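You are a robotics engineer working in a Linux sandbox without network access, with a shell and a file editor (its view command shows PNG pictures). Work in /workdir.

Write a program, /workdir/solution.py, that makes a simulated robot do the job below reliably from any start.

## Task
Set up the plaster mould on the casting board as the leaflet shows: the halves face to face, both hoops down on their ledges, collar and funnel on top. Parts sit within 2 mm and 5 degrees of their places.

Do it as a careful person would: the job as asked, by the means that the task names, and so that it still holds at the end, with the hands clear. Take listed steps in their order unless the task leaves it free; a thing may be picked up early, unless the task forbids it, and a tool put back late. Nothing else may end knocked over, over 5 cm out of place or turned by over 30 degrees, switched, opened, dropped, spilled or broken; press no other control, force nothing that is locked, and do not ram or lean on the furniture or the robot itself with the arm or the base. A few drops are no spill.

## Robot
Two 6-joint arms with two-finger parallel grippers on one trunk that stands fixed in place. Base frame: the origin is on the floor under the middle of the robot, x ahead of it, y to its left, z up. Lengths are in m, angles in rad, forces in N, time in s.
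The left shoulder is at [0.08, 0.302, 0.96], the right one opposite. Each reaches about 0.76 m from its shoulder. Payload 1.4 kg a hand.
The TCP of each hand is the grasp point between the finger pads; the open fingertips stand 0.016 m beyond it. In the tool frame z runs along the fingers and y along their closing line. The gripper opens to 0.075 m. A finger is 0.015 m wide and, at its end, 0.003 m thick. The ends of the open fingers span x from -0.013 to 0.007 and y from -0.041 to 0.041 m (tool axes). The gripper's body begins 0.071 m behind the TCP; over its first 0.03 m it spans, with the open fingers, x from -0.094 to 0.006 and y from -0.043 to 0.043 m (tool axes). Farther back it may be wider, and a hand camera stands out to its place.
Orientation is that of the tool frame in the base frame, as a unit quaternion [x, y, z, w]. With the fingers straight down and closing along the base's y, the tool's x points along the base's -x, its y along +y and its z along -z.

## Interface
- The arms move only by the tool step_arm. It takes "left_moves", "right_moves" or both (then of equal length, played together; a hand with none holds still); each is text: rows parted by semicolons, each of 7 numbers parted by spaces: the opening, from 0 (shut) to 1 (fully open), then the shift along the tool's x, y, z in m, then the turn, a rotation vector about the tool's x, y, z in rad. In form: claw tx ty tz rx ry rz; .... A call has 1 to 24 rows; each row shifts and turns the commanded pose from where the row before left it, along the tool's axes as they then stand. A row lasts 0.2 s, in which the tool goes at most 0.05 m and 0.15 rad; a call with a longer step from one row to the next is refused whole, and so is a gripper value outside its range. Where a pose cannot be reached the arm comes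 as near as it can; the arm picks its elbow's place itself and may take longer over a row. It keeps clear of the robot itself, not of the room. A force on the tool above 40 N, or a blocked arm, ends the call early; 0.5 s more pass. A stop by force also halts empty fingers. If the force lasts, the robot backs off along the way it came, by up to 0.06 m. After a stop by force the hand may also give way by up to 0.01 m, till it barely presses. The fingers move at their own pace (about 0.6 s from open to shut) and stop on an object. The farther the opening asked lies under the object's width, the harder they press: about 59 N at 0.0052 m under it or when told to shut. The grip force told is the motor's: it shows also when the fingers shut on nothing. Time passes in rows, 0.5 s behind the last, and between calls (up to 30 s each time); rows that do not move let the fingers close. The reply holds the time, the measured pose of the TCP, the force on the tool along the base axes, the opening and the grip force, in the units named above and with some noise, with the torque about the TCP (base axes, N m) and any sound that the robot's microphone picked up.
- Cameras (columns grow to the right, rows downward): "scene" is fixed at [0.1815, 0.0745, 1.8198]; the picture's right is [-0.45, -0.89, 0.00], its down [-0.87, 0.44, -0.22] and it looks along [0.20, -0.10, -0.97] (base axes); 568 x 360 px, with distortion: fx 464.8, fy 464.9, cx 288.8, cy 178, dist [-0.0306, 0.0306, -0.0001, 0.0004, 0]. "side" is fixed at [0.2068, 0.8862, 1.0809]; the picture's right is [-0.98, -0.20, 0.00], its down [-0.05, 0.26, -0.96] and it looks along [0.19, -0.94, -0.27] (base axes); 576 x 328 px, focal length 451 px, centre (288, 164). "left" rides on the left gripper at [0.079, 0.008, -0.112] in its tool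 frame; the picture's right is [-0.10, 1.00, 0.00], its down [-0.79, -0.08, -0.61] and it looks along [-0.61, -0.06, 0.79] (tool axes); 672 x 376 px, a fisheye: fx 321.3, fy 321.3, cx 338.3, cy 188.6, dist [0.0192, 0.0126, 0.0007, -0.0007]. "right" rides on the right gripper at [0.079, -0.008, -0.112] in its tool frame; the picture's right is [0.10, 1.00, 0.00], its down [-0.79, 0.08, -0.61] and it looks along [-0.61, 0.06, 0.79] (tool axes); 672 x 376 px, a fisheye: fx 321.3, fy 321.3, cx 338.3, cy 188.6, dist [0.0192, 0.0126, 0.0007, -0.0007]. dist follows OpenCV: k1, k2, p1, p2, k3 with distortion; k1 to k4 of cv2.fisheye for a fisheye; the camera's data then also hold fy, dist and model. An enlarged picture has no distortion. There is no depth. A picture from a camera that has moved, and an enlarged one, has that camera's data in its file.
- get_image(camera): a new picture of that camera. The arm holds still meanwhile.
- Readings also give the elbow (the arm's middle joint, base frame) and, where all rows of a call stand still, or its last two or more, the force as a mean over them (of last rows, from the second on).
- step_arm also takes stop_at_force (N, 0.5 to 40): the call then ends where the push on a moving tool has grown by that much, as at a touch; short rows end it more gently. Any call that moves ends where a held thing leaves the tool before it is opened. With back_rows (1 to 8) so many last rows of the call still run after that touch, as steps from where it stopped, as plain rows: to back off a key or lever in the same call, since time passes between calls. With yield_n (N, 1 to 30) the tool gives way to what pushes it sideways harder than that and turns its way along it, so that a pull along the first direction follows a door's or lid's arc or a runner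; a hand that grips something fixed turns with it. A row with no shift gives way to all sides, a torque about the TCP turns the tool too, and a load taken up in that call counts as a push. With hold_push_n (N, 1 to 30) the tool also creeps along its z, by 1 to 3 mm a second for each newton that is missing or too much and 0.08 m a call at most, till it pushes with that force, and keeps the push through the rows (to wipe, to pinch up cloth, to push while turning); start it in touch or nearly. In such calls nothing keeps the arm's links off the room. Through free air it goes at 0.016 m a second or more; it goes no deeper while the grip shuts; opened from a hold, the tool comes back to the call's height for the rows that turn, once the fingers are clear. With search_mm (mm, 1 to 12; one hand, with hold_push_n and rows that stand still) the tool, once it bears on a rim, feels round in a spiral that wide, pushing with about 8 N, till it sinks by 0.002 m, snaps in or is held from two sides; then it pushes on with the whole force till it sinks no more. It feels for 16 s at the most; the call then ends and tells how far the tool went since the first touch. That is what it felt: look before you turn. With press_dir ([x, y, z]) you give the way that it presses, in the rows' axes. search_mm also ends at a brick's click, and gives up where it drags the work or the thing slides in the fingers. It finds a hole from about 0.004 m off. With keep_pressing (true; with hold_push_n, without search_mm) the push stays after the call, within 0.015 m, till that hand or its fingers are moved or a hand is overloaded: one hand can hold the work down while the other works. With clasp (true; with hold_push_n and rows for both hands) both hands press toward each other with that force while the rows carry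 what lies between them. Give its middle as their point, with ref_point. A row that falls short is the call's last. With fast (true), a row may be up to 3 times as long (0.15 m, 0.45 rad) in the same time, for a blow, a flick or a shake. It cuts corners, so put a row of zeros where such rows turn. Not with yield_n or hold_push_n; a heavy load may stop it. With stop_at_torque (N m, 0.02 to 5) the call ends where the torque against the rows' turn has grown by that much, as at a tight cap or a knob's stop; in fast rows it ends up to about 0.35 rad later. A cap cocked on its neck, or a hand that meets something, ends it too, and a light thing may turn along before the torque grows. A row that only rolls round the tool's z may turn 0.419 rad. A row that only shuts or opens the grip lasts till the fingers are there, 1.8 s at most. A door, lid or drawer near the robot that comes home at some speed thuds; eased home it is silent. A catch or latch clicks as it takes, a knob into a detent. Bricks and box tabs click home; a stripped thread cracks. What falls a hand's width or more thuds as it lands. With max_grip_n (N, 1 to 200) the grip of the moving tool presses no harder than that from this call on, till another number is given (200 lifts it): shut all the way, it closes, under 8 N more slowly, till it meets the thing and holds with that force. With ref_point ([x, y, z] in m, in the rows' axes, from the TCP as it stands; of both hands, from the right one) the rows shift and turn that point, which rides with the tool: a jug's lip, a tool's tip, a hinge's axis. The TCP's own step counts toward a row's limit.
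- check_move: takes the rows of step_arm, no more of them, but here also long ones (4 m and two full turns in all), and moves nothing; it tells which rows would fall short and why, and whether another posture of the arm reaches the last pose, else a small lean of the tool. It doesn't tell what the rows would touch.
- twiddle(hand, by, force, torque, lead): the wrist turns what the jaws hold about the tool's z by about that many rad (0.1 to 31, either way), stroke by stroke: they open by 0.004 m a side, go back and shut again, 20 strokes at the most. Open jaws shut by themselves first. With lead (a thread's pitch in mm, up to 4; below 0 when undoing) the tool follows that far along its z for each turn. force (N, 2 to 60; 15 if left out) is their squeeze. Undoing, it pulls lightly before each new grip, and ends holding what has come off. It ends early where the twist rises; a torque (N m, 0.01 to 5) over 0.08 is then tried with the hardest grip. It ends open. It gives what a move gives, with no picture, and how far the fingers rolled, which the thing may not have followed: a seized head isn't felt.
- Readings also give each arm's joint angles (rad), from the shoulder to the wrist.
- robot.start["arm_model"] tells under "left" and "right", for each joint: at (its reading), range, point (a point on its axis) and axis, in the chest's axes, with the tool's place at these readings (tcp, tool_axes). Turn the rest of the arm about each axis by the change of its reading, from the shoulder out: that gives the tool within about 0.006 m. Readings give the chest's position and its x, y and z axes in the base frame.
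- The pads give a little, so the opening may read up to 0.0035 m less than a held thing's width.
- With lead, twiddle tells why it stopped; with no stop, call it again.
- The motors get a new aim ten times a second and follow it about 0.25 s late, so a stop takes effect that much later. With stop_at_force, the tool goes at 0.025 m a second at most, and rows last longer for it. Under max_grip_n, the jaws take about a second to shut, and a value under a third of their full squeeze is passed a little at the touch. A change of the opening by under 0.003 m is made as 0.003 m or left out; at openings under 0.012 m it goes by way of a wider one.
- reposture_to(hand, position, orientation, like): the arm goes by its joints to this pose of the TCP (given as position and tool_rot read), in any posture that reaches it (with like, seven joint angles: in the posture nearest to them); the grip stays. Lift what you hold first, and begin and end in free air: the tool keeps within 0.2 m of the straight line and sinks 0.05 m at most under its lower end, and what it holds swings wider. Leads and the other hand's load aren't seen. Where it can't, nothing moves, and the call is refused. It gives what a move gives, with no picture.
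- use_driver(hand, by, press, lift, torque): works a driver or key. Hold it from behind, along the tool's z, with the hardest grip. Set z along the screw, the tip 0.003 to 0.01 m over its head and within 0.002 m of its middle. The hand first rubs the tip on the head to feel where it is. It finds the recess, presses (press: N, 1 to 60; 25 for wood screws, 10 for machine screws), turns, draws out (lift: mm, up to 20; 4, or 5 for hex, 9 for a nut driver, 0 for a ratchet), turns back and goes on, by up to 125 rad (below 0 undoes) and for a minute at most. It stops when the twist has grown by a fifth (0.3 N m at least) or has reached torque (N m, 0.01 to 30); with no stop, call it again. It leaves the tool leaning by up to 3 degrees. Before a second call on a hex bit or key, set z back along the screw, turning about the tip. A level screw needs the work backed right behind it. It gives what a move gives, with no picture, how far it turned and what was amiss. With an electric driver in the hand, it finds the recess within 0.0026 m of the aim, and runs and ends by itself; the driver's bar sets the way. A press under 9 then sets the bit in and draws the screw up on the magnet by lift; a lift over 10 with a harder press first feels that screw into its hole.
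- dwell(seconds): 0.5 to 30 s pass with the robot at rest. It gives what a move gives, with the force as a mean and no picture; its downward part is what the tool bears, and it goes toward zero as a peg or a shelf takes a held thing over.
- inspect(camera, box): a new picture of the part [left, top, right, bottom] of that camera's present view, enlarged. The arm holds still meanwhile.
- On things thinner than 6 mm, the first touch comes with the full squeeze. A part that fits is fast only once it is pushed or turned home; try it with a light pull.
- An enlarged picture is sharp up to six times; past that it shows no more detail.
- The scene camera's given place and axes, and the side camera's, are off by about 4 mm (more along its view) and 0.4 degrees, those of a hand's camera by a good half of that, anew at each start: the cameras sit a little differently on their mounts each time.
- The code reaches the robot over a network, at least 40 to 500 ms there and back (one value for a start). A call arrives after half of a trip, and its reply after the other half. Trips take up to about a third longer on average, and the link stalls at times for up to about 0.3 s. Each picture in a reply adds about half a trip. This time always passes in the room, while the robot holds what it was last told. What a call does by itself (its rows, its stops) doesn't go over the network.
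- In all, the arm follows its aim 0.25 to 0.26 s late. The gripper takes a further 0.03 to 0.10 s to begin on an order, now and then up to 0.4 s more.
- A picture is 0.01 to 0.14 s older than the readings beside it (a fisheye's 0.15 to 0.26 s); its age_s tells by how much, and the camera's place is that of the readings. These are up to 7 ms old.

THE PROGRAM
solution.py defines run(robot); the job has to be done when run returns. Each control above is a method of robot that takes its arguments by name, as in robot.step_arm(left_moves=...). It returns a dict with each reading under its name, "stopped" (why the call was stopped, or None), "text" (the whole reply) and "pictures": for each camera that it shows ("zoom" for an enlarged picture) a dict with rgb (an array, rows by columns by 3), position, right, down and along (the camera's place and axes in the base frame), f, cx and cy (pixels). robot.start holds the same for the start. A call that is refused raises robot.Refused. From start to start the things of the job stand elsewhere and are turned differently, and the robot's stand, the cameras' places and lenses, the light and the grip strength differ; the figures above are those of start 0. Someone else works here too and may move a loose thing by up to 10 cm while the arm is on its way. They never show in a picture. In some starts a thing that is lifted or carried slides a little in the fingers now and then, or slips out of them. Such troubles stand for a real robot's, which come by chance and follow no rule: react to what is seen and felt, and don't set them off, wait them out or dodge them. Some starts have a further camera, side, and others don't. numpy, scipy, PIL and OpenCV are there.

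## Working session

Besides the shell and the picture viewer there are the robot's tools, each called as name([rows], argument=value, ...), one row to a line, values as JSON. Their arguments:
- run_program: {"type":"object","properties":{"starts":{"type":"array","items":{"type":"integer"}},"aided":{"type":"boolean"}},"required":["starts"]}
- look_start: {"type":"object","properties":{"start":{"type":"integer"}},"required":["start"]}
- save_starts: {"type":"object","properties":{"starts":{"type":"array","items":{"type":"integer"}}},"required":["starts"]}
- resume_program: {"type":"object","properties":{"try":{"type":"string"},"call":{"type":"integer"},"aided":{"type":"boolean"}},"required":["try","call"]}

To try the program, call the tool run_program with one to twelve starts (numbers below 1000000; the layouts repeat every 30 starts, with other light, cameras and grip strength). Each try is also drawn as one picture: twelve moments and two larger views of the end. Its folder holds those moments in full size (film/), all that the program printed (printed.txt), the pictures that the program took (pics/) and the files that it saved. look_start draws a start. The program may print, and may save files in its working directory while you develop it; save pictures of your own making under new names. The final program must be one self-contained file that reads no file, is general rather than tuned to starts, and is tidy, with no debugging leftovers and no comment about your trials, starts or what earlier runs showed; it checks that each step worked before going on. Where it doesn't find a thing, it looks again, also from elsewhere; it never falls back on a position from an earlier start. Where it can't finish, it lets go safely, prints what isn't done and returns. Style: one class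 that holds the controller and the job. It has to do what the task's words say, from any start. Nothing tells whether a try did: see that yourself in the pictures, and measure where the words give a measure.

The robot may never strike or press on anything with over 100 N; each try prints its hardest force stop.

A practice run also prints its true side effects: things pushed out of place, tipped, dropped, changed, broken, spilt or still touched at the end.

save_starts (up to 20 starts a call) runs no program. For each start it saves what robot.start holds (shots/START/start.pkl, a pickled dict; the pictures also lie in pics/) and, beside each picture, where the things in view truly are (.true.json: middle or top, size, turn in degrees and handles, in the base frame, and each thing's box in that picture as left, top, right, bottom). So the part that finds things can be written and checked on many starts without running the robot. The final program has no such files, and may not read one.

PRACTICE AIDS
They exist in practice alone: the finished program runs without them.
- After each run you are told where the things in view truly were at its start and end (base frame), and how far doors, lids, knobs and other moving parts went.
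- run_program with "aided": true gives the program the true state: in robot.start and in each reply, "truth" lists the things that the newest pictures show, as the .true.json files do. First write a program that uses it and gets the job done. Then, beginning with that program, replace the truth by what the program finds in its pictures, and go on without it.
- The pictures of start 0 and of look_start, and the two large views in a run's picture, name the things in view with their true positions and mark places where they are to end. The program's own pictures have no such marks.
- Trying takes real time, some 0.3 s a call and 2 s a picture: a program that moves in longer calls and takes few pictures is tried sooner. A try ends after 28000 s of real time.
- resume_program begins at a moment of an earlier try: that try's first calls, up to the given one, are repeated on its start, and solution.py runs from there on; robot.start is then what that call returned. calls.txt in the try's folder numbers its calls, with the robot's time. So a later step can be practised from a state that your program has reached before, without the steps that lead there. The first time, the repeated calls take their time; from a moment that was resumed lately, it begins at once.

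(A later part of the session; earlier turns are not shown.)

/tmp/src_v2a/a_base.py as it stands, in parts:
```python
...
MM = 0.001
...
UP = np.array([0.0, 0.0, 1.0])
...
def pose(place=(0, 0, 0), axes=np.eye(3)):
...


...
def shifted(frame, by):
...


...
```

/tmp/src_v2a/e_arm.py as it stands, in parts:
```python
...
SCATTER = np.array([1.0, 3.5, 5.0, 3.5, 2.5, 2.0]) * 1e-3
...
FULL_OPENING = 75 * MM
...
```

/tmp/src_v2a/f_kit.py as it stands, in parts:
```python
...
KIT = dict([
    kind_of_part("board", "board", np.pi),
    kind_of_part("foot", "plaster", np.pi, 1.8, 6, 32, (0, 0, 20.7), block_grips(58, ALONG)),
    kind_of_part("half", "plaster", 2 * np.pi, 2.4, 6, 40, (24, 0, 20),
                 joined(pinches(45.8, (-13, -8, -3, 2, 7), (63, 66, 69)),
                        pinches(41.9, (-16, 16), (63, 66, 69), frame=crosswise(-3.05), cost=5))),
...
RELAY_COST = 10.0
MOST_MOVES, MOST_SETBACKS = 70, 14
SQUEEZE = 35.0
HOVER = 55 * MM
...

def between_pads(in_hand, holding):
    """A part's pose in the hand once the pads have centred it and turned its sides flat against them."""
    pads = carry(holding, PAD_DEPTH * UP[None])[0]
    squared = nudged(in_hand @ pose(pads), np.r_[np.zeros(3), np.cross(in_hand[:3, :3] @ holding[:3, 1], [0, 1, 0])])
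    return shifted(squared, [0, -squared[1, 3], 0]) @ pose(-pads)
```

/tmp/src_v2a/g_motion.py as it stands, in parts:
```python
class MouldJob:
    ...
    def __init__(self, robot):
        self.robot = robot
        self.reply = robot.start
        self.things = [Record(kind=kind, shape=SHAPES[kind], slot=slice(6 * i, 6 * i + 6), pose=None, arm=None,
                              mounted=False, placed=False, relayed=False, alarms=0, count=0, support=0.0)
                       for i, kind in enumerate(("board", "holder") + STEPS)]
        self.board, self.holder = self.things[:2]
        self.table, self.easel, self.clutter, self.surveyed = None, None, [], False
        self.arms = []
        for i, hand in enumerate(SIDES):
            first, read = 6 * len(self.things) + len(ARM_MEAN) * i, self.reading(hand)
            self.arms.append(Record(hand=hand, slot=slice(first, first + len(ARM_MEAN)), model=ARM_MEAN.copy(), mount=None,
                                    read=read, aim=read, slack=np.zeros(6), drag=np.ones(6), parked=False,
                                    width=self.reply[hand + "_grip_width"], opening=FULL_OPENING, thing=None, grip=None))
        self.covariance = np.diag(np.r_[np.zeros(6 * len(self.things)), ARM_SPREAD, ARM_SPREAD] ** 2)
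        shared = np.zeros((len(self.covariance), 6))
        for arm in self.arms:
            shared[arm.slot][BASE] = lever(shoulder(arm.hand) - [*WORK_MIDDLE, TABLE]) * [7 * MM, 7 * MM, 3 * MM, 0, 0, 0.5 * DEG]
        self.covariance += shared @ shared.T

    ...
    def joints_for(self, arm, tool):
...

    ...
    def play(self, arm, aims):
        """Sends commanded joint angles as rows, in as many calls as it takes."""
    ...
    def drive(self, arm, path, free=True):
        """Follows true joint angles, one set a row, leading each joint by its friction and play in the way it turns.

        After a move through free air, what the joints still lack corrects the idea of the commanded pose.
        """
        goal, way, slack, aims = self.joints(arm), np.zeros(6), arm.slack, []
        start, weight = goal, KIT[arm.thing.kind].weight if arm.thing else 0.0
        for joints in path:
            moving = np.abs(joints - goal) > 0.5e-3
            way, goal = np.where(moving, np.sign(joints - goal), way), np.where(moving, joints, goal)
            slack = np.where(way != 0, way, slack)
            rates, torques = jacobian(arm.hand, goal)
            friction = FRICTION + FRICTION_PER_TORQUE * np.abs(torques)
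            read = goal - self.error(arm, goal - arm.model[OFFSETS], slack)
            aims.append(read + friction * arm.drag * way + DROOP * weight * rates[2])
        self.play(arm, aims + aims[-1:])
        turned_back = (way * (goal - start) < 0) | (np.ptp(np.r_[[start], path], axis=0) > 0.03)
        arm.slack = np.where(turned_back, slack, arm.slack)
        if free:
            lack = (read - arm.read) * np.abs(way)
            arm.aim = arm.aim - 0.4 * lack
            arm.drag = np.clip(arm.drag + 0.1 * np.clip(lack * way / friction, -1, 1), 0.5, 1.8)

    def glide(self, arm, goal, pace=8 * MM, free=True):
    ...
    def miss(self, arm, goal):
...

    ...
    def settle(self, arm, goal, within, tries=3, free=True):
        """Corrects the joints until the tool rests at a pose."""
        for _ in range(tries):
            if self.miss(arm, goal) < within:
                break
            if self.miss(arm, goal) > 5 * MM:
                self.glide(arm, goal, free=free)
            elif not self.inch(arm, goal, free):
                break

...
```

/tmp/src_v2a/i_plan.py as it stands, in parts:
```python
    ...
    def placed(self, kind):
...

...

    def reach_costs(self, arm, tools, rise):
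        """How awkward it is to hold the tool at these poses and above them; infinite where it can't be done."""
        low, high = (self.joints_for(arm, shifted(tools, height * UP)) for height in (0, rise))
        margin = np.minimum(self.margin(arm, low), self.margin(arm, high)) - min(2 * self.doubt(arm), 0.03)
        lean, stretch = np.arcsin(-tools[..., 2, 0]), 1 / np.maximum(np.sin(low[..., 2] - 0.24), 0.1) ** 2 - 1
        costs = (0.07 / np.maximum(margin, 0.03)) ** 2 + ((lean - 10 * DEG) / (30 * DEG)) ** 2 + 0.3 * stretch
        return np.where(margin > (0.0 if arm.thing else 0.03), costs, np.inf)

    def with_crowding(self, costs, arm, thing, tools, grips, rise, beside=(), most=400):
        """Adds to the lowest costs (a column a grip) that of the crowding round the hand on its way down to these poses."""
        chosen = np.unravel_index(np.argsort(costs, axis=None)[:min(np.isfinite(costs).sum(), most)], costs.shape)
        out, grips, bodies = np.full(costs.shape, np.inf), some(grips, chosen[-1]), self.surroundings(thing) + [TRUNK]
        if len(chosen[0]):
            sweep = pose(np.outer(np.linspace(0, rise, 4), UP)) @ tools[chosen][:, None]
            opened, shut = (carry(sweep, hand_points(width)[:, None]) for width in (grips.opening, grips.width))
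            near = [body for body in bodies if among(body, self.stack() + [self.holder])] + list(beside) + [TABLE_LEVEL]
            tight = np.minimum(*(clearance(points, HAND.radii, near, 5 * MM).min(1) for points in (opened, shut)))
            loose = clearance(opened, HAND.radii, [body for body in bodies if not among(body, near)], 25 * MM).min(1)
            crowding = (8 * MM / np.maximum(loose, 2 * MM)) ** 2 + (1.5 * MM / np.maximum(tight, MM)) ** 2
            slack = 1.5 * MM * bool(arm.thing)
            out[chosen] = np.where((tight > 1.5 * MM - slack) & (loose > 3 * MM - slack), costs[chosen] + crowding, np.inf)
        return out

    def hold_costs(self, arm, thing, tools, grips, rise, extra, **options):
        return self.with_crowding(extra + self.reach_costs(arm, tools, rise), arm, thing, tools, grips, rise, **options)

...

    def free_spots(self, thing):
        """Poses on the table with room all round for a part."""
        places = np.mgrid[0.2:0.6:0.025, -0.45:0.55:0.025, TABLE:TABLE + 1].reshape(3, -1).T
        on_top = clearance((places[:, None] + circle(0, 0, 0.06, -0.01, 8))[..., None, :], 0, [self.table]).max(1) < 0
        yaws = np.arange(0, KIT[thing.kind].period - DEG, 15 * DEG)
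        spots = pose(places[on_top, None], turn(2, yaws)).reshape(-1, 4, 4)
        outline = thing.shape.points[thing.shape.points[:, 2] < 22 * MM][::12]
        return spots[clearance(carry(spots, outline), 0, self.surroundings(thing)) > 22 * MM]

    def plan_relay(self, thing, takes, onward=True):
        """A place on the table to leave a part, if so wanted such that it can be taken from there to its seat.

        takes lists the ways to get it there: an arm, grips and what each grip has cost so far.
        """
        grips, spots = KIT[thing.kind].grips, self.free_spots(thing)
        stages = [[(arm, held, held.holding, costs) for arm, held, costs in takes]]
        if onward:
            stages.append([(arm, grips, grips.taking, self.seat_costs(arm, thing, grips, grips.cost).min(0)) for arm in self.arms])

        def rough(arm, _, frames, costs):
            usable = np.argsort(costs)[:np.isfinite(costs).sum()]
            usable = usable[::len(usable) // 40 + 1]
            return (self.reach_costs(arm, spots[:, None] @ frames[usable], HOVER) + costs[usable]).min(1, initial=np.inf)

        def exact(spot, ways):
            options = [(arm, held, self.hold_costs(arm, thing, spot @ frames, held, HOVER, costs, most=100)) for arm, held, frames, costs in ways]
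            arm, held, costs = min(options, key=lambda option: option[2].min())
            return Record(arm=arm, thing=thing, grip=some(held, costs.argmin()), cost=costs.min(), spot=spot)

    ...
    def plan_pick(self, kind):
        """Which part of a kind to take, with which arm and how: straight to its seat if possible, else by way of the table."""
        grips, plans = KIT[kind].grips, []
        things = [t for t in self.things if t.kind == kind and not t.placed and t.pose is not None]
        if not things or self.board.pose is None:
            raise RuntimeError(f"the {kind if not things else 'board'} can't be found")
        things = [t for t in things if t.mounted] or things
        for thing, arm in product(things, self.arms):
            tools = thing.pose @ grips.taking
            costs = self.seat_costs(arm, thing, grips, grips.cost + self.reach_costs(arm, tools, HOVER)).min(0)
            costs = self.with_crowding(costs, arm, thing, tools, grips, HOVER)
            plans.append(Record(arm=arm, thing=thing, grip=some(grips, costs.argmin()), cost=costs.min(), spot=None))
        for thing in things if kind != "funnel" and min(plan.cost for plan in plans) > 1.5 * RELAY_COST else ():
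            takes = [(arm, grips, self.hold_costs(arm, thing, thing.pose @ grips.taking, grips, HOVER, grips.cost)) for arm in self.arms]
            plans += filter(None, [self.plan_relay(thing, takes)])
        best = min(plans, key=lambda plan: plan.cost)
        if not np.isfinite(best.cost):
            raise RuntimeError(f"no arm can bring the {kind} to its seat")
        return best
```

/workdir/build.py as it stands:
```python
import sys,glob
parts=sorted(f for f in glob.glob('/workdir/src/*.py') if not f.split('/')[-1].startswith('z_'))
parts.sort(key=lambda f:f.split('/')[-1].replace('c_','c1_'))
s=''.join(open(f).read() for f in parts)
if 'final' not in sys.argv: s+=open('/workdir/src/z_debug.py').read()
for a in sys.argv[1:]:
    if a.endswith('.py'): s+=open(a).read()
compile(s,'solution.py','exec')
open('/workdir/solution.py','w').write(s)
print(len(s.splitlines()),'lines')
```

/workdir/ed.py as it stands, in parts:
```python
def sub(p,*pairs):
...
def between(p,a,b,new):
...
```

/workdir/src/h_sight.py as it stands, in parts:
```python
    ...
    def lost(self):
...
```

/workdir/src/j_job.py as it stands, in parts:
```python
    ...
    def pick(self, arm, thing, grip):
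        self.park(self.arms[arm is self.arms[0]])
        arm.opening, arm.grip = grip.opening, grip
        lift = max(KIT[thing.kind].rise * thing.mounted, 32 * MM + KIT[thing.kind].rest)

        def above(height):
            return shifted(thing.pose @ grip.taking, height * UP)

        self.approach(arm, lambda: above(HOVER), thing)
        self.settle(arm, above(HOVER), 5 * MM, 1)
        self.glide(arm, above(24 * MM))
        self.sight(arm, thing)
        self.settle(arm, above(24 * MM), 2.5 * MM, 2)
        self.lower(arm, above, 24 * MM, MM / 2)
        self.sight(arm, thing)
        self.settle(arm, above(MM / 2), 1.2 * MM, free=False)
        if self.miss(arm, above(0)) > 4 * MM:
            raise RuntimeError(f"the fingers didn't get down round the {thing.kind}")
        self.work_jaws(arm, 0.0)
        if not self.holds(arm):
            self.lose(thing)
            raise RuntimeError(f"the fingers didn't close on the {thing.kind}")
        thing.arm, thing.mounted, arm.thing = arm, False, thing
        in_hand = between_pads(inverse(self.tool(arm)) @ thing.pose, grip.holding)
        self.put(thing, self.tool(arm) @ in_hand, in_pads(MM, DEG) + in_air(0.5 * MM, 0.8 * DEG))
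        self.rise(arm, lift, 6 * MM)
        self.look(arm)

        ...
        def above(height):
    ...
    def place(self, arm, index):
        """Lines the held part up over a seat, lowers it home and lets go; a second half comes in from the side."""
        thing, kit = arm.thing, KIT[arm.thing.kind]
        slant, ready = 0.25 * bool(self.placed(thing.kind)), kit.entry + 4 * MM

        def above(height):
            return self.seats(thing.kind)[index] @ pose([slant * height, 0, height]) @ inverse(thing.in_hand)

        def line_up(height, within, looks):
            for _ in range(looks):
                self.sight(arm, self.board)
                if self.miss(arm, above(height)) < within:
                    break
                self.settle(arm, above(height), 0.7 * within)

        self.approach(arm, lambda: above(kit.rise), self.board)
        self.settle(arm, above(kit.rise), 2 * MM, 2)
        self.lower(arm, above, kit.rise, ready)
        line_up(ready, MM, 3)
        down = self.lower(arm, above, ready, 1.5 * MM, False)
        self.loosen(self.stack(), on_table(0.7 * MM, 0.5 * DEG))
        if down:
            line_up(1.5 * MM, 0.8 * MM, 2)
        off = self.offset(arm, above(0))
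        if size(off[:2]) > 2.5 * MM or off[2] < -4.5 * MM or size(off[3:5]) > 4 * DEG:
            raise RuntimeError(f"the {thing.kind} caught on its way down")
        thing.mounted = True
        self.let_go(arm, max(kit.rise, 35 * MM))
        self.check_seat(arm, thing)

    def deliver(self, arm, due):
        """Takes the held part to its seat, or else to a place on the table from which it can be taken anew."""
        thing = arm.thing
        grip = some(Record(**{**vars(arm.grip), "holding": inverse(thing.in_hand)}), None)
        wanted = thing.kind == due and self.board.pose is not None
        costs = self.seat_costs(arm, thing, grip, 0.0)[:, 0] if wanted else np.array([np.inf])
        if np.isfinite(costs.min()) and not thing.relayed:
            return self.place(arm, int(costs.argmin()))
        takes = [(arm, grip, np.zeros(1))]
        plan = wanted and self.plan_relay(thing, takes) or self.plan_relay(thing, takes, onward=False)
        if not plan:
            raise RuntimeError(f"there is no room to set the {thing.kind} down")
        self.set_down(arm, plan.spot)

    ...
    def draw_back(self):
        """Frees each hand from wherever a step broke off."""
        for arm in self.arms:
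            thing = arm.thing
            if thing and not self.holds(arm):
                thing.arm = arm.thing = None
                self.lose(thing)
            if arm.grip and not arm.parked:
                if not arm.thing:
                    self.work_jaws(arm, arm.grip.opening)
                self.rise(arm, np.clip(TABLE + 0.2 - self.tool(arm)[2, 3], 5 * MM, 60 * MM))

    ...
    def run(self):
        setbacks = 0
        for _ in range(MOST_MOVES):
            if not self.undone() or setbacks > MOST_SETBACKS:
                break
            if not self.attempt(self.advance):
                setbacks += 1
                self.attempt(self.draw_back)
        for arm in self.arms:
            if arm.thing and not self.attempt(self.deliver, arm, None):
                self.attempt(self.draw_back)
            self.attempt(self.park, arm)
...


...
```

```bash
cd /workdir && cat src/h_sight.py src/z_debug.py
```

```text
    # ------------------------------------------------------------ the filter

    def put(self, thing, frame, spread):
        """Gives a part a pose and a fresh uncertainty, cut loose from the rest of the filter."""
        thing.pose = frame
        if thing.arm:
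            thing.in_hand = inverse(self.tool(thing.arm)) @ frame
        self.covariance[thing.slot] = self.covariance[:, thing.slot] = 0
        self.covariance[thing.slot, thing.slot] = np.diag(spread ** 2)

    def loosen(self, things, spread):
        """Allows for these parts having moved as one."""
        motion = np.zeros((len(self.covariance), 6))
        for thing in things:
            arm = thing.in_hand[:3, 3] - PAD_DEPTH * UP if thing.arm else thing.pose[:3, 3] - things[0].pose[:3, 3]
            motion[thing.slot] = lever(arm) * spread
        self.covariance += motion @ motion.T

    def absorb(self, result):
        gain = self.covariance @ result.rates.T
        step = gain @ result.pull
        self.covariance -= gain @ result.firmness @ gain.T
        self.covariance = (self.covariance + self.covariance.T) / 2
        for arm in self.arms:
            arm.model += step[arm.slot]
        for thing in self.things:
            if thing.arm:
                thing.in_hand = nudged(thing.in_hand, step[thing.slot])
                thing.pose = self.tool(thing.arm) @ thing.in_hand
            elif thing.pose is not None:
                thing.pose = nudged(thing.pose, step[thing.slot])

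    def stack(self):
        return [self.board] + [thing for thing in self.things if thing.mounted]

    def lost(self):
        return [thing for thing in self.things if thing.pose is None and not thing.mounted and thing is not self.holder]

    def lose(self, thing):
        """Gives up a part's pose; what is mounted on the board keeps its place on it."""
        for rider in self.stack()[1:] if thing is self.board and thing.pose is not None else []:
            rider.on_board, rider.pose = inverse(thing.pose) @ rider.pose, None
        thing.pose, thing.mounted, thing.placed = None, False, False

    # ------------------------------------------------------------ measuring with the hands' cameras

    def picture(self, camera, region):
        """An enlarged picture, taken anew if the arms hadn't come to rest."""
        for _ in range(3):
            before = [self.tool(arm) for arm in self.arms]
            self.take_readings(self.robot.inspect(camera=camera, box=[int(edge) for edge in region]))
            if all(size(gap(tool, self.tool(arm))[:3]) < 0.45 * MM for tool, arm in zip(before, self.arms)):
                break
        return make_view(self.reply["pictures"]["zoom"])

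    def eye(self, arm):
        return self.tool(arm) @ nudged(arm.mount, arm.model[MOUNT])

    def scenery(self):
        return [self.table] + [self.easel] * bool(self.easel)

    def match(self, view, arm, subjects):
        """Fits some parts, or else the fingers, in a hand camera's picture, with the filter's uncertainty as the prior."""
        tool, tool_rates = self.tool(arm), self.tool_rates(arm)
        view.pose = self.eye(arm)
        eye_rates = lever(view.pose[:3, 3] - tool[:3, 3]) @ tool_rates
        eye_rates[:, arm.slot][:, MOUNT] = in_parent(tool)
        bodies, rates, free = [Record(shape=hand_shape(arm.width, not subjects), pose=tool)], [eye_rates, tool_rates], [0]
        for thing in subjects + [t for t in self.things if t.pose is not None and not among(t, subjects)]:
            traced = len(bodies) <= len(subjects)
            if traced or thing.arm is arm:
                free.append(len(bodies))
                rates.append(lever(thing.pose[:3, 3] - tool[:3, 3]) @ tool_rates * (thing.arm is arm))
                rates[-1][:, thing.slot] = in_parent(tool) if thing.arm is arm else np.eye(6)
            bodies.append(Record(shape=thing.shape if traced else untraced(thing.shape), pose=thing.pose))
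        rates = np.concatenate(rates)
        prior = rates @ self.covariance @ rates.T + np.diag(np.r_[np.zeros(6), np.tile(PICTURE_NOISE, len(free))] ** 2)
        radius = min(3 * pixel_spread(view, bodies[:len(subjects) + 1], prior), 130)
        radii = (15, 9, 5, 3) if radius > 45 else (9, 5, 3)
        result = fit(view, bodies + self.scenery(), free, prior, radii, coarse=int(radius) * (radius > 9))
        result.rates = rates
        return result

    def measure(self, view, arm, subjects):
        """Feeds the filter with those of the parts that show where they should; notes on each how well it showed."""
        while subjects:
            result = self.match(view, arm, subjects)
            for thing, count, support in zip(subjects, result.counts[1:], result.supports[1:]):
                thing.count, thing.support = count, support * (count >= 15)
            shown = [thing for thing in subjects if thing.count >= 15]
            if not shown:
                return
            worst = min(shown, key=lambda thing: thing.support)
            if worst.support >= SEEN:
                return self.absorb(result)
            subjects = [thing for thing in shown if thing is not worst]

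    def likeliest(self, view, arm, thing, guesses, spread):
        """That guess at a part's pose which suits the picture best, and its merit."""
        before, covariance, merits = thing.pose, self.covariance.copy(), []
        for guess in guesses:
            self.put(thing, guess, spread)
            merits.append(self.match(view, arm, [thing]).merits[1])
        self.put(thing, before, spread)
        self.covariance = covariance
        return guesses[np.argmax(merits)], max(merits)

    def measure_load(self, view, arm):
        """Measures the held part, and seeks it more widely if it may have slid in the fingers."""
        thing, spread = arm.thing, in_pads(5 * MM, 4 * DEG) + in_air(0.7 * MM, DEG)
        self.loosen([thing], in_pads(0.5 * MM, 0.4 * DEG))
        tracked = self.match(view, arm, [thing])
        if tracked.supports[1] < 0.75:
            pads = self.tool(arm) @ pose(PAD_DEPTH * UP)
            guesses = pads @ pose(axes=turn(1, np.array([0, -10, 10, -20, 20]) * DEG)) @ inverse(pads) @ thing.pose
            guess, merit = self.likeliest(view, arm, thing, guesses, spread)
            if merit > max(tracked.merits[1], 0) + 30:
                self.put(thing, guess, spread)
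        self.measure(view, arm, [thing])

    def measure_standing(self, view, arm):
        """Measures what stands in view; where none of it shows as expected, the arm is doubted first."""
        things = self.standing()
        for thing in things:
            self.loosen([thing], on_table(0.1 * MM, 0.08 * DEG))
        self.measure(view, arm, things)
        if sum(thing.count >= 30 for thing in things) > 1 and all(thing.support < SEEN for thing in things):
            passing = np.arange(arm.slot.start, arm.slot.stop)[PASSING]
            self.covariance[passing, passing] += (0.8 * DEG) ** 2
            self.measure(view, arm, things)

    def look(self, arm):
        """Takes a picture with a hand's camera and measures the hand, what it holds and what stands in view."""
        view = self.picture(arm.hand, HAND_VIEW)
        if arm.mount is None:
            arm.mount = inverse(forward(arm.hand, arm.read)) @ view.pose
        if arm.thing:
            self.measure_load(view, arm)
        elif self.covariance.diagonal()[arm.slot][MOUNT].max() > (0.5 * MM) ** 2:
            result = self.match(view, arm, [])
            if result.supports[0] > 0.55:
                self.absorb(result)
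        self.measure_standing(view, arm)
        view.pose = self.eye(arm)
        return view

    def sight(self, arm, subject):
        """Looks, and makes sure that a part, and whatever else is in view, is where it is thought to be."""
        view = self.look(arm)
        if arm.thing and arm.thing.support < SEEN and arm.thing.count >= 15:
            arm.thing.relayed = True
            raise RuntimeError(f"the {arm.thing.kind} doesn't show in the fingers as it should")
        gone = [t for t in self.standing() if t.count >= 60 and t.support < 0.25 and t.alarms < 2]
        if subject is self.board and all(t.support < SEEN for t in self.stack()) or subject is not self.board and subject.support < SEEN:
            gone = [subject]
        if gone:
            gone[0].alarms += 1
            self.lose(gone[0])
            self.search_by_hand(view, arm)
            raise RuntimeError(f"the {gone[0].kind} isn't where it was")

    # ------------------------------------------------------------ finding things

    def group_of(self, thing):
        """The bodies that go with a part that is sought, in its frame on the table."""
        own = Record(shape=thing.shape, pose=pose(KIT[thing.kind].rest * UP), thing=thing)
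        riders = self.stack()[1:] if thing is self.board else []
        return [own] + [Record(shape=rider.shape, pose=rider.on_board, thing=rider) for rider in riders]

    def fit_group(self, view, group, frame, others):
        """Fits bodies that keep their places within one frame, which lies roughly as given on the table."""
        bodies = [Record(shape=body.shape, pose=frame @ body.pose) for body in group]
        motion = np.concatenate([np.zeros((6, 6))] + [lever(b.pose[:3, 3] - frame[:3, 3]) * on_table(6 * MM, 8 * DEG) for b in bodies])
        noise = np.r_[0, 0, 0.006 * (view.pose[2, 3] - TABLE), np.zeros(3), np.tile(PICTURE_NOISE, len(group))]
        results = [fit(view, bodies + others, list(range(len(bodies))), motion @ motion.T + np.diag(noise ** 2), (12, 7, 4, 3), coarse)
                   for coarse in (0, 28)]
        result = max(results, key=lambda r: r.supports[0])
        fitted = Record(**{**vars(view), "pose": result.eye})
        middle = carry(result.poses[0], group[0].shape.middle[None])[0]
        found = shifted(result.poses[0], on_level(view, [project(fitted, middle)[0]], middle[2])[0] - middle) @ inverse(group[0].pose)
        return Record(frame=levelled(found, frame[2, 3]), group=group, support=result.supports[0], count=result.counts[0],
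                      quality=result.supports[0] + 0.4 * result.creases[0],
                      whole=within(view, project(fitted, carry(result.poses[0], group[0].shape.corners))[0]).all())

    def adopt(self, group, frame, doubt):
        for body in group:
            self.put(body.thing, frame @ body.pose, on_table(0.4 * MM, 0.3 * DEG))
        self.loosen([body.thing for body in group], on_table(doubt, 1.5 * DEG))
        if group[0].thing.kind == "funnel":
            self.holder.pose = frame

    def search(self, view, in_the_way=(), doubt=3 * MM):
        """Looks all over a picture for the parts that are lost."""
        labels, in_the_way = paint_labels(view), list(in_the_way)
        for paints, needed in SEARCH_ORDER:
            while sought := {thing.kind: thing for thing in self.lost() if KIT[thing.kind].paint == paints[0]}:
                known = self.scenery()[1:] + [t for t in self.things if t.pose is not None and t is not self.holder] + in_the_way
                hidden = silhouette(view, known, 2) | ~silhouette(view, [self.table])
                mask = np.isin(labels, [PAINTS.index(paint) for paint in paints]) & ~hidden
                evidence, guesses = np.where(hidden, 0.4, mask).astype(np.float32), []
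                for patch in blobs(cv2.morphologyEx(mask.astype(np.uint8), cv2.MORPH_CLOSE, np.ones((5, 5))), 400)[:3]:
                    for thing in sought.values():
                        group, yaws = self.group_of(thing), np.arange(0, KIT[thing.kind].period - DEG, 7.5 * DEG)
                        found = likely_poses(view, evidence, patch, group, group[0].shape.solids[0].paint, yaws)
                        guesses += [(score, frame, group) for score, frame in peaks(found)]
                guesses = sorted((guess for guess in guesses if guess[0] > 0.4), key=lambda guess: -guess[0])
                fits = [self.fit_group(view, group, frame, known + [self.table]) for _, frame, group in guesses[:10]]
                best = max((f for f in fits if f.support > needed and f.count > 30), key=lambda f: f.quality, default=None)
                if not best or len(in_the_way) > 6:
                    break
                if best.whole or len(self.lost()) == 1:
                    self.adopt(best.group, best.frame, doubt)
                else:
                    in_the_way += [Record(shape=body.shape, pose=best.frame @ body.pose) for body in best.group]

    def search_by_hand(self, view, arm):
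        hand = Record(shape=hand_shape(arm.width, False), pose=self.tool(arm))
        self.search(view, [hand], 3 * MM + self.doubt(arm))

    def search_scene(self):
        """Finds everything anew through the scene camera: an overview, then close-ups."""
        whole = self.robot.start["pictures"]["scene"]
        extent = np.array(whole["rgb"].shape[1::-1])
        overview = self.picture("scene", [0, 0, *extent])
        labels = paint_labels(overview)
        self.table, self.easel = find_table(overview, labels), find_easel(overview, labels)
        if self.table is None:
            raise RuntimeError("the table isn't in view")

        def patches(known, margin):
            found = strange_patches(overview, labels, self.table, self.scenery()[1:] + known, margin)
            found = [(np.linalg.norm(on_level(overview, p)[:, :2] - WORK_MIDDLE, axis=1).min(), p) for p in found]
            return [patch for distance, patch in sorted(found, key=lambda pair: pair[0]) if distance < 0.55]

        for thing in self.things:
            if not thing.arm and not thing.mounted:
                self.lose(thing)
        for patch in patches([], 4):
            if self.lost() and (~silhouette(overview, self.standing(), 4)[patch[:, 1], patch[:, 0]]).sum() >= 45:
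                corners = (np.array([patch.min(0), patch.max(0)]) - overview.centre) * whole["f"] / overview.f + [whole["cx"], whole["cy"]]
                half = np.maximum(np.ptp(corners, axis=0) / 2 + 14, 31)
                self.search(self.picture("scene", np.clip([corners.mean(0) - half, corners.mean(0) + half], 0, extent).ravel()))
        self.clutter = [slab("unknown", on_level(overview, patch), 0, CLUTTER_HEIGHT) for patch in patches(self.standing(), 10)]

    def survey(self):
        """Finds the parts with the arms out of the way; what the scene camera misses is sought with the hands' cameras."""
        for arm in self.arms:
            self.park(arm)
        self.search_scene()
        self.surveyed = True
        for arm in self.arms:
            for lookout in LOOKOUTS:
                if self.lost() and not arm.thing:
                    self.travel(arm, lookout)
                    self.search_by_hand(self.look(arm), arm)
            self.park(arm)


import pickle, time, traceback
np.set_printoptions(suppress=True, linewidth=200, precision=2)
UN = np.array([MM] * 3 + [DEG] * 3)
SAVE = True
LOG = open('log.txt', 'w')


class Debug(MouldJob):
    shots = 0
    lags = []
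    drawn = []

    def say(self, *a):
        print(f"[{self.reply['t']:6.1f}]", *a, flush=True, file=LOG)

    def picture(self, camera, region):
        self.drawn, inspect, first = [], self.robot.inspect, self.shots

        def counted(**k):
            self.shots += 1
            return inspect(**k)
        robot, self.robot = self.robot, Record(inspect=counted)
        try:
            v = super().picture(camera, region)
        finally:
            self.robot = robot
        if self.shots > first + 1:
            self.say("  RETAKEN", self.shots - first - 1)
        self.state = SAVE and camera != "scene" and pickle.dumps(dict(arm=camera, arms=self.arms, things=self.things, covariance=self.covariance, table=self.table, easel=self.easel, clutter=self.clutter))
        return v

    def play(self, arm, aims):
        try:
            super().play(arm, aims)
        finally:
            for l in self.reply["text"].split("\n"):
                if not l.startswith(("t:", "left_", "right_", "chest", "left joints allow", "right joints allow")) and l.strip():
                    self.say("   >>", l[:200])

    def drive(self, arm, path, free=True):
        before, dr, start = arm.read.copy(), arm.drag.copy(), self.joints(arm)
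        super().drive(arm, path, free)
        self.lags.append(dict(hand=arm.hand, before=before, start=start, path=np.array(path), aim=arm.aim.copy(), read=arm.read.copy(), drag=dr,
                              free=free, held=arm.thing and arm.thing.kind, now=self.joints(arm), t=self.reply['t']))

    def settle(self, arm, goal, *a, **k):
        n, m = len(self.lags), self.miss(arm, goal)
        super().settle(arm, goal, *a, **k)
        self.say(f"  settle {m/MM:.1f} -> {self.miss(arm, goal)/MM:.1f} in {len(self.lags)-n}", self.offset(arm, goal) / UN)

    def lower(self, arm, above, start, end, free=True):
        n, glide, log = len(self.lags), self.glide, []

        def spy(arm, goal, *a):
            glide(arm, goal, *a)
            log.append("(%.1f %.1f %.1f)" % tuple(self.offset(arm, goal)[:3] / MM))
        self.glide = spy
        try:
            r = super().lower(arm, above, start, end, free)
        finally:
            del self.glide
            self.say(f"  lower {start/MM:.0f}->{end/MM:.0f}", " ".join(log), (self.offset(arm, above(end)) / UN)[3:], "j3 %.2f" % arm.read[2])
        return r

    def match(self, view, arm, subjects):
        r = super().match(view, arm, subjects)
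        r.held = bool(subjects) and subjects[0].arm is not None
        return r

    def absorb(self, r):
        self.drawn.append(r.edges)
        super().absorb(r)

    def dump(self, v, arm, tag=""):
        im = np.ascontiguousarray(v.rgb[:, :, ::-1].astype(np.uint8))
        for e in self.drawn:
            for u, ok, o in zip(e.pixels, e.found, e.outline):
                cv2.circle(im, tuple(np.round(u * 8).astype(int)), 9, ((0, 200, 0) if o else (255, 120, 0)) if ok else ((0, 0, 255) if o else (255, 0, 255)), -1, cv2.LINE_AA, 3)
        cv2.imwrite(f"o{self.shots:03d}{tag}.jpg", im)

    def look(self, arm):
        t0, c0 = self.tool(arm), time.time()
        h0 = arm.thing and arm.thing.in_hand
        v = self.last_view = super().look(arm)
        self.say(f"  look#{self.shots} {time.time()-c0:.1f}s tool", gap(t0, self.tool(arm)) / UN, f"doubt {self.doubt(arm)/MM:.1f}",
                 " ".join(f"{t.kind}{'*' * bool(t.arm)}:{t.count}/{t.support:.2f}" for t in self.things if t.pose is not None and t.count >= 15),
                 *(["slid", gap(h0, arm.thing.in_hand) / UN] if arm.thing else []))
        self.dump(v, arm)
        if SAVE:
            import zlib
            open(f"s{self.shots:03d}.pkz", "wb").write(zlib.compress(self.state, 1))
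        return v

    def likeliest(self, view, arm, thing, guesses, spread):
        g, m = super().likeliest(view, arm, thing, guesses, spread)
        self.say(f"  likeliest {thing.kind} merit {m} guess", [i for i, x in enumerate(guesses) if np.array_equal(x, g)])
        return g, m

    def survey(self):
        super().survey()
        self.say("SURVEY", self.shots, "easel", self.easel and (self.easel.pose[:2, 3].round(3), round(heading(self.easel.pose) / DEG)), "clutter", [c.shape.middle[:2].round(2).tolist() for c in self.clutter])
        self.say("   ", "; ".join(f"{t.kind} " + ("LOST" if t.pose is None else f"{t.pose[0,3]:.3f} {t.pose[1,3]:.3f} {heading(t.pose)/DEG:.0f}") for t in self.things))

    def adopt(self, group, frame, doubt):
        if self.surveyed:
            self.say("  adopt", group[0].thing.kind, frame[:2, 3].round(3).tolist(), round(heading(frame) / DEG))
        super().adopt(group, frame, doubt)

    def plan_pick(self, kind):
        t = time.time()
        p = super().plan_pick(kind)
        T = p.thing.pose @ p.grip.taking
        self.say(f"PLAN {p.thing.kind} {p.arm.hand} cost {p.cost:.1f} lean {np.arcsin(-T[2,0])/DEG:.0f} width {p.grip.width/MM:.0f} grip", p.grip.taking[:3, 3] / MM, "spot", None if p.spot is None else (p.spot[:2, 3], round(heading(p.spot) / DEG)), f"{time.time()-t:.1f}s")
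        return p

    def pick(self, arm, thing, grip):
        super().pick(arm, thing, grip)
        self.say(f" picked width {arm.width/MM:.1f} force {self.reply[arm.hand + '_grip_force']} in-hand off", gap(inverse(grip.holding), thing.in_hand) / UN)

    def place(self, arm, index):
        self.say(" PLACE", arm.thing.kind, index)
        super().place(arm, index)

    def set_down(self, arm, spot):
        self.say(" SET DOWN", arm.thing.kind, spot[:2, 3].round(3).tolist(), round(heading(spot) / DEG))
        super().set_down(arm, spot)

    def check_seat(self, arm, thing):
        seat = min(self.seats(thing.kind), key=lambda seat: size(gap(seat, thing.pose) * MISS_WEIGHTS))
        self.say("  released at", gap(np.eye(4), inverse(seat) @ thing.pose) / UN)
        try:
            super().check_seat(arm, thing)
        finally:
            if thing.pose is not None:
                self.say(f"  seat check {thing.count}/{thing.support:.2f}", gap(np.eye(4), inverse(seat) @ thing.pose) / UN)
                self.dump(self.last_view, arm, "i")
        self.say(" SEATED", thing.kind)

    def attempt(self, step, *arguments):
        def spy(*a):
            try:
                step(*a)
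            except RuntimeError as e:
                self.say("TROUBLE", e)
                raise
        ok = super().attempt(spy, *arguments)
        if not ok:
            self.say("  ^^^ widths", [a.width for a in self.arms], "tool", [self.tool(a)[:3, 3].round(3).tolist() for a in self.arms])
        return ok


def run(robot):
    job = Debug(robot)
    try:
        job.run()
    except Exception:
        print(traceback.format_exc())
    for arm in job.arms:
        job.say(arm.hand, "offsets", arm.model[OFFSETS] / DEG, "base", arm.model[BASE] / UN, "mount", arm.model[MOUNT] / UN, "drag", arm.drag)
    pickle.dump(job.lags, open("lags.pkl", "wb"))
```

```bash
cd /workdir && cp -r src /tmp/src_v2b && cat > /tmp/e1.py <<'EOF'
import sys; sys.path.insert(0,'/workdir')
from ed import *
sub('f_kit.py', ("MOST_MOVES, MOST_SETBACKS = 70, 14", "MOST_MOVES, MOST_SETBACKS = 80, 24"),
 ('''def between_pads(''', '''def way_in(height, beside):
    """Where a part is, in its seat's frame, at a height over it: off to the side while another part stands beside it."""
    return np.array([height * (0.25 + height / 0.16) * beside, 0, height])


def between_pads('''))
sub('g_motion.py',
 ("mounted=False, placed=False, relayed=False, alarms=0, count=0, support=0.0)", "mounted=False, placed=False, relayed=False, alarms=0, failures=[], count=0, support=0.0)"),
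 ("opening=FULL_OPENING, thing=None, grip=None))", "opening=FULL_OPENING, thing=None, target=None, grip=None))"),
 ("self.play(arm, aims + aims[-1:])", "self.play(arm, aims + aims[-1:] * (1 + (len(aims) > 5)))"),
 ('''            lack = (read - arm.read) * np.abs(way)
            arm.aim = arm.aim - 0.4 * lack
            arm.drag = np.clip(arm.drag + 0.1 * np.clip(lack * way / friction, -1, 1), 0.5, 1.8)
''','''            lack, gain = read - arm.read, 0.1 / (1 + (2 * SCATTER / friction) ** 2)
            arm.aim = arm.aim - 0.4 * np.where(way != 0, lack, (lack + np.sign(lack) * friction) * (np.abs(lack) > SCATTER))
            arm.drag = np.clip(arm.drag + gain * np.clip(lack * way / friction, -1, 1), 0.5, 1.8)
'''),
 ("if self.miss(arm, goal) > 5 * MM:", "if self.miss(arm, goal) > 3.5 * MM:"))
sub('i_plan.py',
 ('''    def reach_costs(self, arm, tools, rise):
        """How awkward it is to hold the tool at these poses and above them; infinite where it can't be done."""
        low, high = (self.joints_for(arm, shifted(tools, height * UP)) for height in (0, rise))
''','''    def grip_costs(self, arm, thing):
        """What each grip on a part costs in itself; more where this arm has failed with one like it."""
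        grips = KIT[thing.kind].grips
        apart = [np.linalg.norm((grips.holding - holding)[:, :3] * [0.04, 0.04, 0.04, 1], axis=(1, 2))
                 for hand, holding in thing.failures if hand == arm.hand]
        return grips.cost + sum(2 * np.exp(-(distances / 0.025) ** 2) for distances in apart)

    def reach_costs(self, arm, tools, lift=HOVER * UP):
        """How awkward it is to hold the tool at these poses and above them; infinite where it can't be done."""
        low, high = self.joints_for(arm, tools), self.joints_for(arm, shifted(tools, lift))
'''),
 ("+ 0.3 * stretch", "+ 0.4 * stretch"),
 ("def with_crowding(self, costs, arm, thing, tools, grips, rise, beside=(), most=400):", "def with_crowding(self, costs, arm, thing, tools, grips, lift=HOVER * UP, beside=(), most=400):"),
 ("sweep = pose(np.outer(np.linspace(0, rise, 4), UP)) @ tools[chosen][:, None]", "sweep = pose(np.linspace(0, np.broadcast_to(lift, (*costs.shape, 3))[chosen], 4, axis=1)) @ tools[chosen][:, None]"),
)
between('i_plan.py', "    def hold_costs(", "    def free_spots(", '''    def hold_costs(self, arm, thing, tools, grips, extra, lift=HOVER * UP, **options):
        return self.with_crowding(extra + self.reach_costs(arm, tools, lift), arm, thing, tools, grips, lift, **options)

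    def seat_costs(self, arm, thing, grips, extra):
        """For each seat of a part and each grip, the cost of setting it there.

        A first half must leave room for the second, and had better not stand between the second and the camera.
        """
        kit, seats = KIT[thing.kind], self.seats(thing.kind)

        def costs_at(seats, arm, grips, extra, second, **options):
            lifts, hidden = seats[..., None, :3, :3] @ way_in(kit.rise, second), second * (grips.holding[:, 0, 0] < -0.3)
            return self.hold_costs(arm, thing, seats[..., None, :, :] @ grips.holding, grips, extra + 2 * hidden, lifts, **options)

        costs = costs_at(seats, arm, grips, extra, bool(self.placed(thing.kind)))
        for i, seat in enumerate(seats if thing.kind == "half" and len(seats) == 2 else ()):
            first = [Record(shape=thing.shape, pose=seat)]
            costs[i] += min(30, *(costs_at(seats[1 - i], a, kit.grips, kit.grips.cost, True, beside=first, most=100).min() for a in self.arms))
        return costs

''')
sub('i_plan.py',
 ("self.seat_costs(arm, thing, grips, grips.cost).min(0)) for arm in self.arms])", "self.seat_costs(arm, thing, grips, self.grip_costs(arm, thing)).min(0))\n                           for arm in self.arms])"),
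 ("self.reach_costs(arm, spots[:, None] @ frames[usable], HOVER)", "self.reach_costs(arm, spots[:, None] @ frames[usable])"),
 ("spot @ frames, held, HOVER, costs, most=100)", "spot @ frames, held, costs, most=100)"),
 ("grips.cost + self.reach_costs(arm, tools, HOVER)).min(0)", "self.grip_costs(arm, thing) + self.reach_costs(arm, tools)).min(0)"),
 ("self.with_crowding(costs, arm, thing, tools, grips, HOVER)", "self.with_crowding(costs, arm, thing, tools, grips)"),
 ("thing.pose @ grips.taking, grips, HOVER, grips.cost)) for arm in self.arms]", "thing.pose @ grips.taking, grips, self.grip_costs(arm, thing))) for arm in self.arms]"))
sub('j_job.py',
 ("arm.opening, arm.grip = grip.opening, grip", "arm.opening, arm.target, arm.grip = grip.opening, thing, grip"),
 ("slant, ready = 0.25 * bool(self.placed(thing.kind)), kit.entry + 4 * MM", "second, ready = bool(self.placed(thing.kind)), kit.entry + 4 * MM"),
 ("pose([slant * height, 0, height])", "pose(way_in(height, second))"),
 ('''                if self.miss(arm, above(height)) < within:
                    break
                self.settle(arm, above(height), 0.7 * within)
''','''                if not within < self.miss(arm, above(height)) < 5 * MM + height / 2:
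                    break
                self.settle(arm, above(height), 0.7 * within)
'''),
 ('''        line_up(ready, MM, 3)
''','''        line_up(ready, MM, 3)
        if self.miss(arm, above(ready)) > 4 * MM:
            raise RuntimeError(f"the {thing.kind} couldn't be lined up")
'''),
 ('''        if np.isfinite(costs.min()) and not thing.relayed:
''','''        failed = sum(holding is arm.grip.holding for _, holding in thing.failures)
        if np.isfinite(costs.min()) and not thing.relayed and failed < 3:
'''),
 ('''            if arm.grip and not arm.parked:
''','''            if arm.target and not arm.parked:
                arm.target.failures.append((arm.hand, arm.grip.holding))
'''),
 ("setbacks += 1\n", "setbacks += 1 + 2 * bool(self.lost())\n"))
EOF
python3 /tmp/e1.py && cat t_plan.py
```

```text
import sys,pickle,time,numpy as np
from solution import *
L=pickle.load(open('layouts.pkl','rb'))
KIND={'casting board':'board','plaster mould foot':'foot','plaster mould half':'half','blue mould hoop':'blue','red mould hoop':'red','plaster mould collar':'collar','yellow funnel':'funnel','funnel holder':'holder'}
def undist(p):
    K=np.array([[p['f'],0,p['cx']-.5],[0,p['fy'],p['cy']-.5],[0,0,1]])
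    q=dict(p);q.update(rgb=cv2.undistort(p['rgb'],K,np.array(p['dist'])));return q
def make(s):
    st=pickle.load(open(f'shots/{s}/start.pkl','rb'));job=MouldJob(Record(start=st))
    v=make_view(undist(st['pictures']['scene']));lab=paint_labels(v);job.table=find_table(v,lab);job.easel=find_easel(v,lab)
    for t in L[s]:
        if 'leaflet' in t['name']: job.easel=Record(shape=SHAPES['easel'],pose=pose([*t['centre'][:2],TABLE],turn(2,t['yaw']*DEG))@pose([0,-.0965,0]))
        if t['name'] in KIND:
            th=next(x for x in job.things if x.kind==KIND[t['name']] and x.pose is None);th.pose=pose([*t['centre'][:2],t['foot_top_z'][0]],turn(2,t['yaw']*DEG))
    for a in job.arms: a.read=a.aim=PARKED.copy()
    job.covariance*=0.02
    return job
def play(job,log=None):
    out=[]
    for kind in STEPS:
        for k in range(3):
            try: p=job.plan_pick(kind)
            except RuntimeError as e:
                th=next(x for x in job.things if x.kind==kind and not x.placed);g=KIT[kind].grips
                tk=[round(job.hold_costs(a,th,th.pose@g.taking,g,HOVER,g.cost).min(),1) for a in job.arms];gv=[round(job.seat_costs(a,th,g,g.cost).min(),1) for a in job.arms]
                out.append(f'**{kind} FAIL take{list(map(float,tk))} give{list(map(float,gv))}**');p=Record(thing=th,spot=None);i=0;break
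            odd='' if p.grip.cost<4 else 'w' if p.grip.width<.01 else 'x' if p.grip.width<.043 else 's%d'%(size(gap(p.grip.taking,p.grip.holding)[3:])/DEG+.5) if p.grip.cost>=8 else ''
            out.append(f"{kind[:3]}{'>' if p.spot is not None else ' '}{p.arm.hand[0].upper()}{p.cost:.0f}/{np.arcsin(-p.grip.holding[2,0])/DEG:.0f}{odd}")
            if p.spot is None: i=job.seat_costs(p.arm,p.thing,some(p.grip,None),0.)[:,0].argmin();break
            p.thing.pose=p.spot
        p.thing.pose=job.seats(kind)[i];p.thing.placed=p.thing.mounted=True
    return ' '.join(out)
if __name__=='__main__':
  for s in map(int,sys.argv[1:]):
    job=make(s);t0=time.time()
    print(s,play(job),f'{time.time()-t0:.0f}s',flush=True)
```

```bash
cd /workdir && sed -i 's/g,HOVER,g.cost/g,g.cost/' t_plan.py && python3 build.py final && export OMP_NUM_THREADS=1 && (python3 t_plan.py $(seq 0 14) > /tmp/pa.txt 2>&1 & python3 t_plan.py $(seq 15 29) > /tmp/pb.txt 2>&1; wait; cat /tmp/pa.txt /tmp/pb.txt)
```

```text
1675 lines
0 foo L1/6 hal L2/18 hal>R20/24x hal L2/-0 blu L1/6 red L2/12 col L1/18 fun L1/12 3s
1 foo>L15/-12 foo L1/12 hal L4/18 hal>R20/54 hal L3/18 blu L1/12 red L1/18 col>R14/24 col L1/18 fun L1/24 4s
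2 foo L1/12 hal L2/24 hal>R14/-0 hal L1/12 blu L1/12 **red FAIL take[inf, inf] give[0.5, 3.8]** col L2/18 fun L1/18 3s
3 foo R2/24 hal R2/24 hal>R14/30 hal R1/12 blu L3/36 red L4/42 col R1/18 fun R1/18 2s
4 foo R2/30 hal R4/36 hal R2/30 blu L3/36 red L3/36 col R3/36 fun L2/36 1s
5 foo R3/30 hal R5/36 hal>R22/42x hal R2/30 blu>L14/6 blu R3/36 red>L18/42 red R3/36 col R3/36 fun R3/42 2s
6 **foot FAIL take[inf, inf] give[0.8, 1.5]** hal L2/24 hal L7/60 blu L1/18 red L2/18 col R3/36 fun L1/24 2s
7 foo L1/18 hal R4/18 hal>R23/42x hal R4/30 blu L1/18 red L2/24 col R2/24 fun R1/24 2s
8 foo L1/12 hal L4/36 hal>R13/18 hal L1/18 blu L1/18 red>L17/24w red L2/18 col L3/30 fun L1/24 3s
9 foo L1/12 hal R2/18 hal L3/42 blu L1/12 red L1/18 col R1/18 fun R1/18 2s
10 foo L1/6 hal R3/24 hal R1/24 blu R4/42 red>L13/6 red R2/24 col R2/24 fun L1/24 2s
11 foo R1/6 hal R2/18 hal>R13/24 hal R1/12 blu L1/18 red L2/18 col R2/12 fun R1/18 3s
12 foo L1/12 hal R9/30x hal>R15/30 hal L1/12 blu L1/12 red L1/18 col L2/24 fun L1/18 2s
13 foo L2/-0 hal L11/30x hal>L26/54x hal L4/42 blu L4/-18 red>L20/24w red L4/42 col L6/48 fun L1/24 2s
14 foo L1/12 hal R2/24 hal R2/24 blu L1/12 red L1/18 col R2/24 fun R1/24 2s
15 foo L3/-12 hal R2/18 hal R1/12 blu R3/30 red L5/48 col R1/18 fun R1/18 2s
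16 foo L1/18 hal R4/18 hal>R16/18 hal R4/30 blu L1/18 red L2/24 col R2/24 fun R1/24 2s
17 foo L1/12 hal R1/12 hal L4/42 blu L1/6 red L1/12 col L1/12 fun L1/18 2s
18 foo L4/36 hal L6/42 hal L3/36 blu>L19/-12 blu L4/42 red L4/42 col L6/42 fun L2/36 2s
19 foo L1/6 hal R4/18 hal R6/42 blu L1/12 red L2/24 col R1/18 fun L1/18 2s
20 foo L1/12 hal L2/-0 hal R3/36 blu L1/12 red L1/12 col R4/42 fun L1/18 2s
21 foo L1/12 hal L2/24 hal R9/54 blu L1/18 red L1/18 col R6/48 fun L1/24 2s
22 foo>L21/12 foo L7/48 hal L10/42 hal>L27/60 hal L9/60 blu L4/42 red L5/48 col>R17/12 col L5/48 fun L4/48 2s
23 foo L1/12 hal R2/12 hal>R13/12 hal L1/18 blu L1/18 red L2/18 col R1/12 fun R1/18 3s
24 foo R2/18 hal R2/18 hal R1/18 blu R1/18 red L3/30 col R1/18 fun R1/24 2s
25 foo L2/-0 hal R1/12 hal R1/18 blu L1/6 red>R17/6w red R1/12 col R1/6 fun R1/12 3s
26 foo L1/18 hal L4/18 hal>R22/24x hal L4/30 blu L3/18 red>L17/24w red L2/24 col R4/42 fun L1/24 2s
27 foo L1/12 hal R2/18 hal>R13/18 hal R1/12 blu R1/18 red L1/18 col L1/18 fun L1/24 3s
28 foo R2/24 hal R4/30 hal>R15/30 hal R2/24 blu L5/42 red L5/48 col R3/30 fun R1/24 2s
29 foo L1/12 hal R2/12 hal L10/54 blu L1/6 red L2/-6 col R1/18 fun R1/18 2s
```

```bash
cd /workdir && python3 build.py && cat src/d_shapes.py && ls runs | tail -30 | tr '\n' ' '
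```

```text
1837 lines


# ---------------------------------------------------------------- the kit (mm; origins at the middle of the underside)

def board_shape():
    solids = [box("board", -75, 75, -60, 60, 2.8, 20, 0.9)]
    for sx in (1, -1):
        for sy in (1, -1):
            for (x0, x1), (y0, y1) in (((49.3, 58), (12.5, 39)), ((30.5, 58), (30.3, 39))):
                solids.append(box("cleat", *sorted((sx * x0, sx * x1)), *sorted((sy * y0, sy * y1)), 19, 26, 0.35))
    return shape(solids)


def key(x, y, z):
    return solid("plaster", circle(x, y, 5, z), circle(x, y, 4.6, z + 2), circle(x, y, 2.6, z + 6))


def half_shape():
    """The parting face looks along -x; the other three sides step in at two ledges."""
    def level(inset, z):
        return ring(-24, 24 - inset, inset - 29, 29 - inset, z)
    form = shape([solid("plaster", level(0, 0.4), level(0, 17.7)),
                  solid("plaster", level(3.1, 17.7), level(3.1, 50.4), level(4.7, 52)),
                  solid("plaster", level(6.1, 52), level(6.1, 78.4), level(7.7, 80)), key(4, 0, 80)])
    whole = (form.points[:, 0] > -23.9 * MM) | (np.abs(form.points[:, 1]) > 13 * MM)
    form.points, form.tangents = form.points[whole], form.tangents[whole]
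    return form


def hoop_shape(paint, x, y, wall=2.85, top=13.8):
    form = shape([box(paint, -x, x, y - wall, y, 0.1, top), box(paint, -x, x, -y, wall - y, 0.1, top),
                  box(paint, x - wall, x, -y, y, 0.1, top), box(paint, -x, wall - x, -y, y, 0.1, top)])
    sharp = (np.abs(form.points[:, 0]) < (x - 1.5) * MM) | (np.abs(form.points[:, 1]) < (y - 1.5) * MM)
    form.points, form.tangents = form.points[sharp], form.tangents[sharp]
    return form


def funnel_shape():
    return shape([solid("yellow", circle(0, 0, 12.9, 14, 32), circle(0, 0, 25.7, 35.6, 32), circle(0, 0, 25.9, 48, 32)),
                  solid("yellow", circle(0, 0, 6, 0, 16), circle(0, 0, 8, 14, 16))])


def easel_shape():
    x, y = EASEL_WIDTH / 2, EASEL_DEPTH
    return shape([solid("paper", ring(-x, x, 0, y + 5, 0), ring(-x, x, y, y + 5, EASEL_HEIGHT), edged=False)])


def trunk_shape():
    shoulders = [solid("unknown", circle(60, y, 55, 860), circle(60, y, 55, 1020), edged=False) for y in (-300, 300)]
    return shape([box("unknown", -80, 166, -438, 438, 800, 866, edged=False)] + shoulders)


SHAPES = {"board": board_shape(), "half": half_shape(), "funnel": funnel_shape(), "easel": easel_shape(), "trunk": trunk_shape(),
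          "foot": shape([box("plaster", -48, 48, -29, 29, 1.7, 20)]
                        + [key(x, y, 20) for x in (-32, 32) for y in (-14, 14)]),
          "collar": shape([box("plaster", -42, 42, -23, 23, 0.7, 20)]),
          "blue": hoop_shape("blue", 48.5, 29.55), "red": hoop_shape("red", 45.5, 26.5),
          "hand": shape([box("unknown", -140, 115, -85, 85, -290, 20, edged=False)]),
          "holder": shape([solid("table", circle(0, 0, 42, 0), circle(0, 0, 42, 21), edged=False)])}
011_start14 012_start0 013_start0 014_start30 014_start31 014_start32 014_start33 014_start34 014_start35 014_start36 014_start37 014_start38 014_start39 014_start40 014_start41 015_start14 016_start42 016_start43 016_start44 016_start45 016_start46 016_start47 016_start48 016_start49 016_start50 016_start51 016_start52 016_start53 017_start0 018_start0 
```

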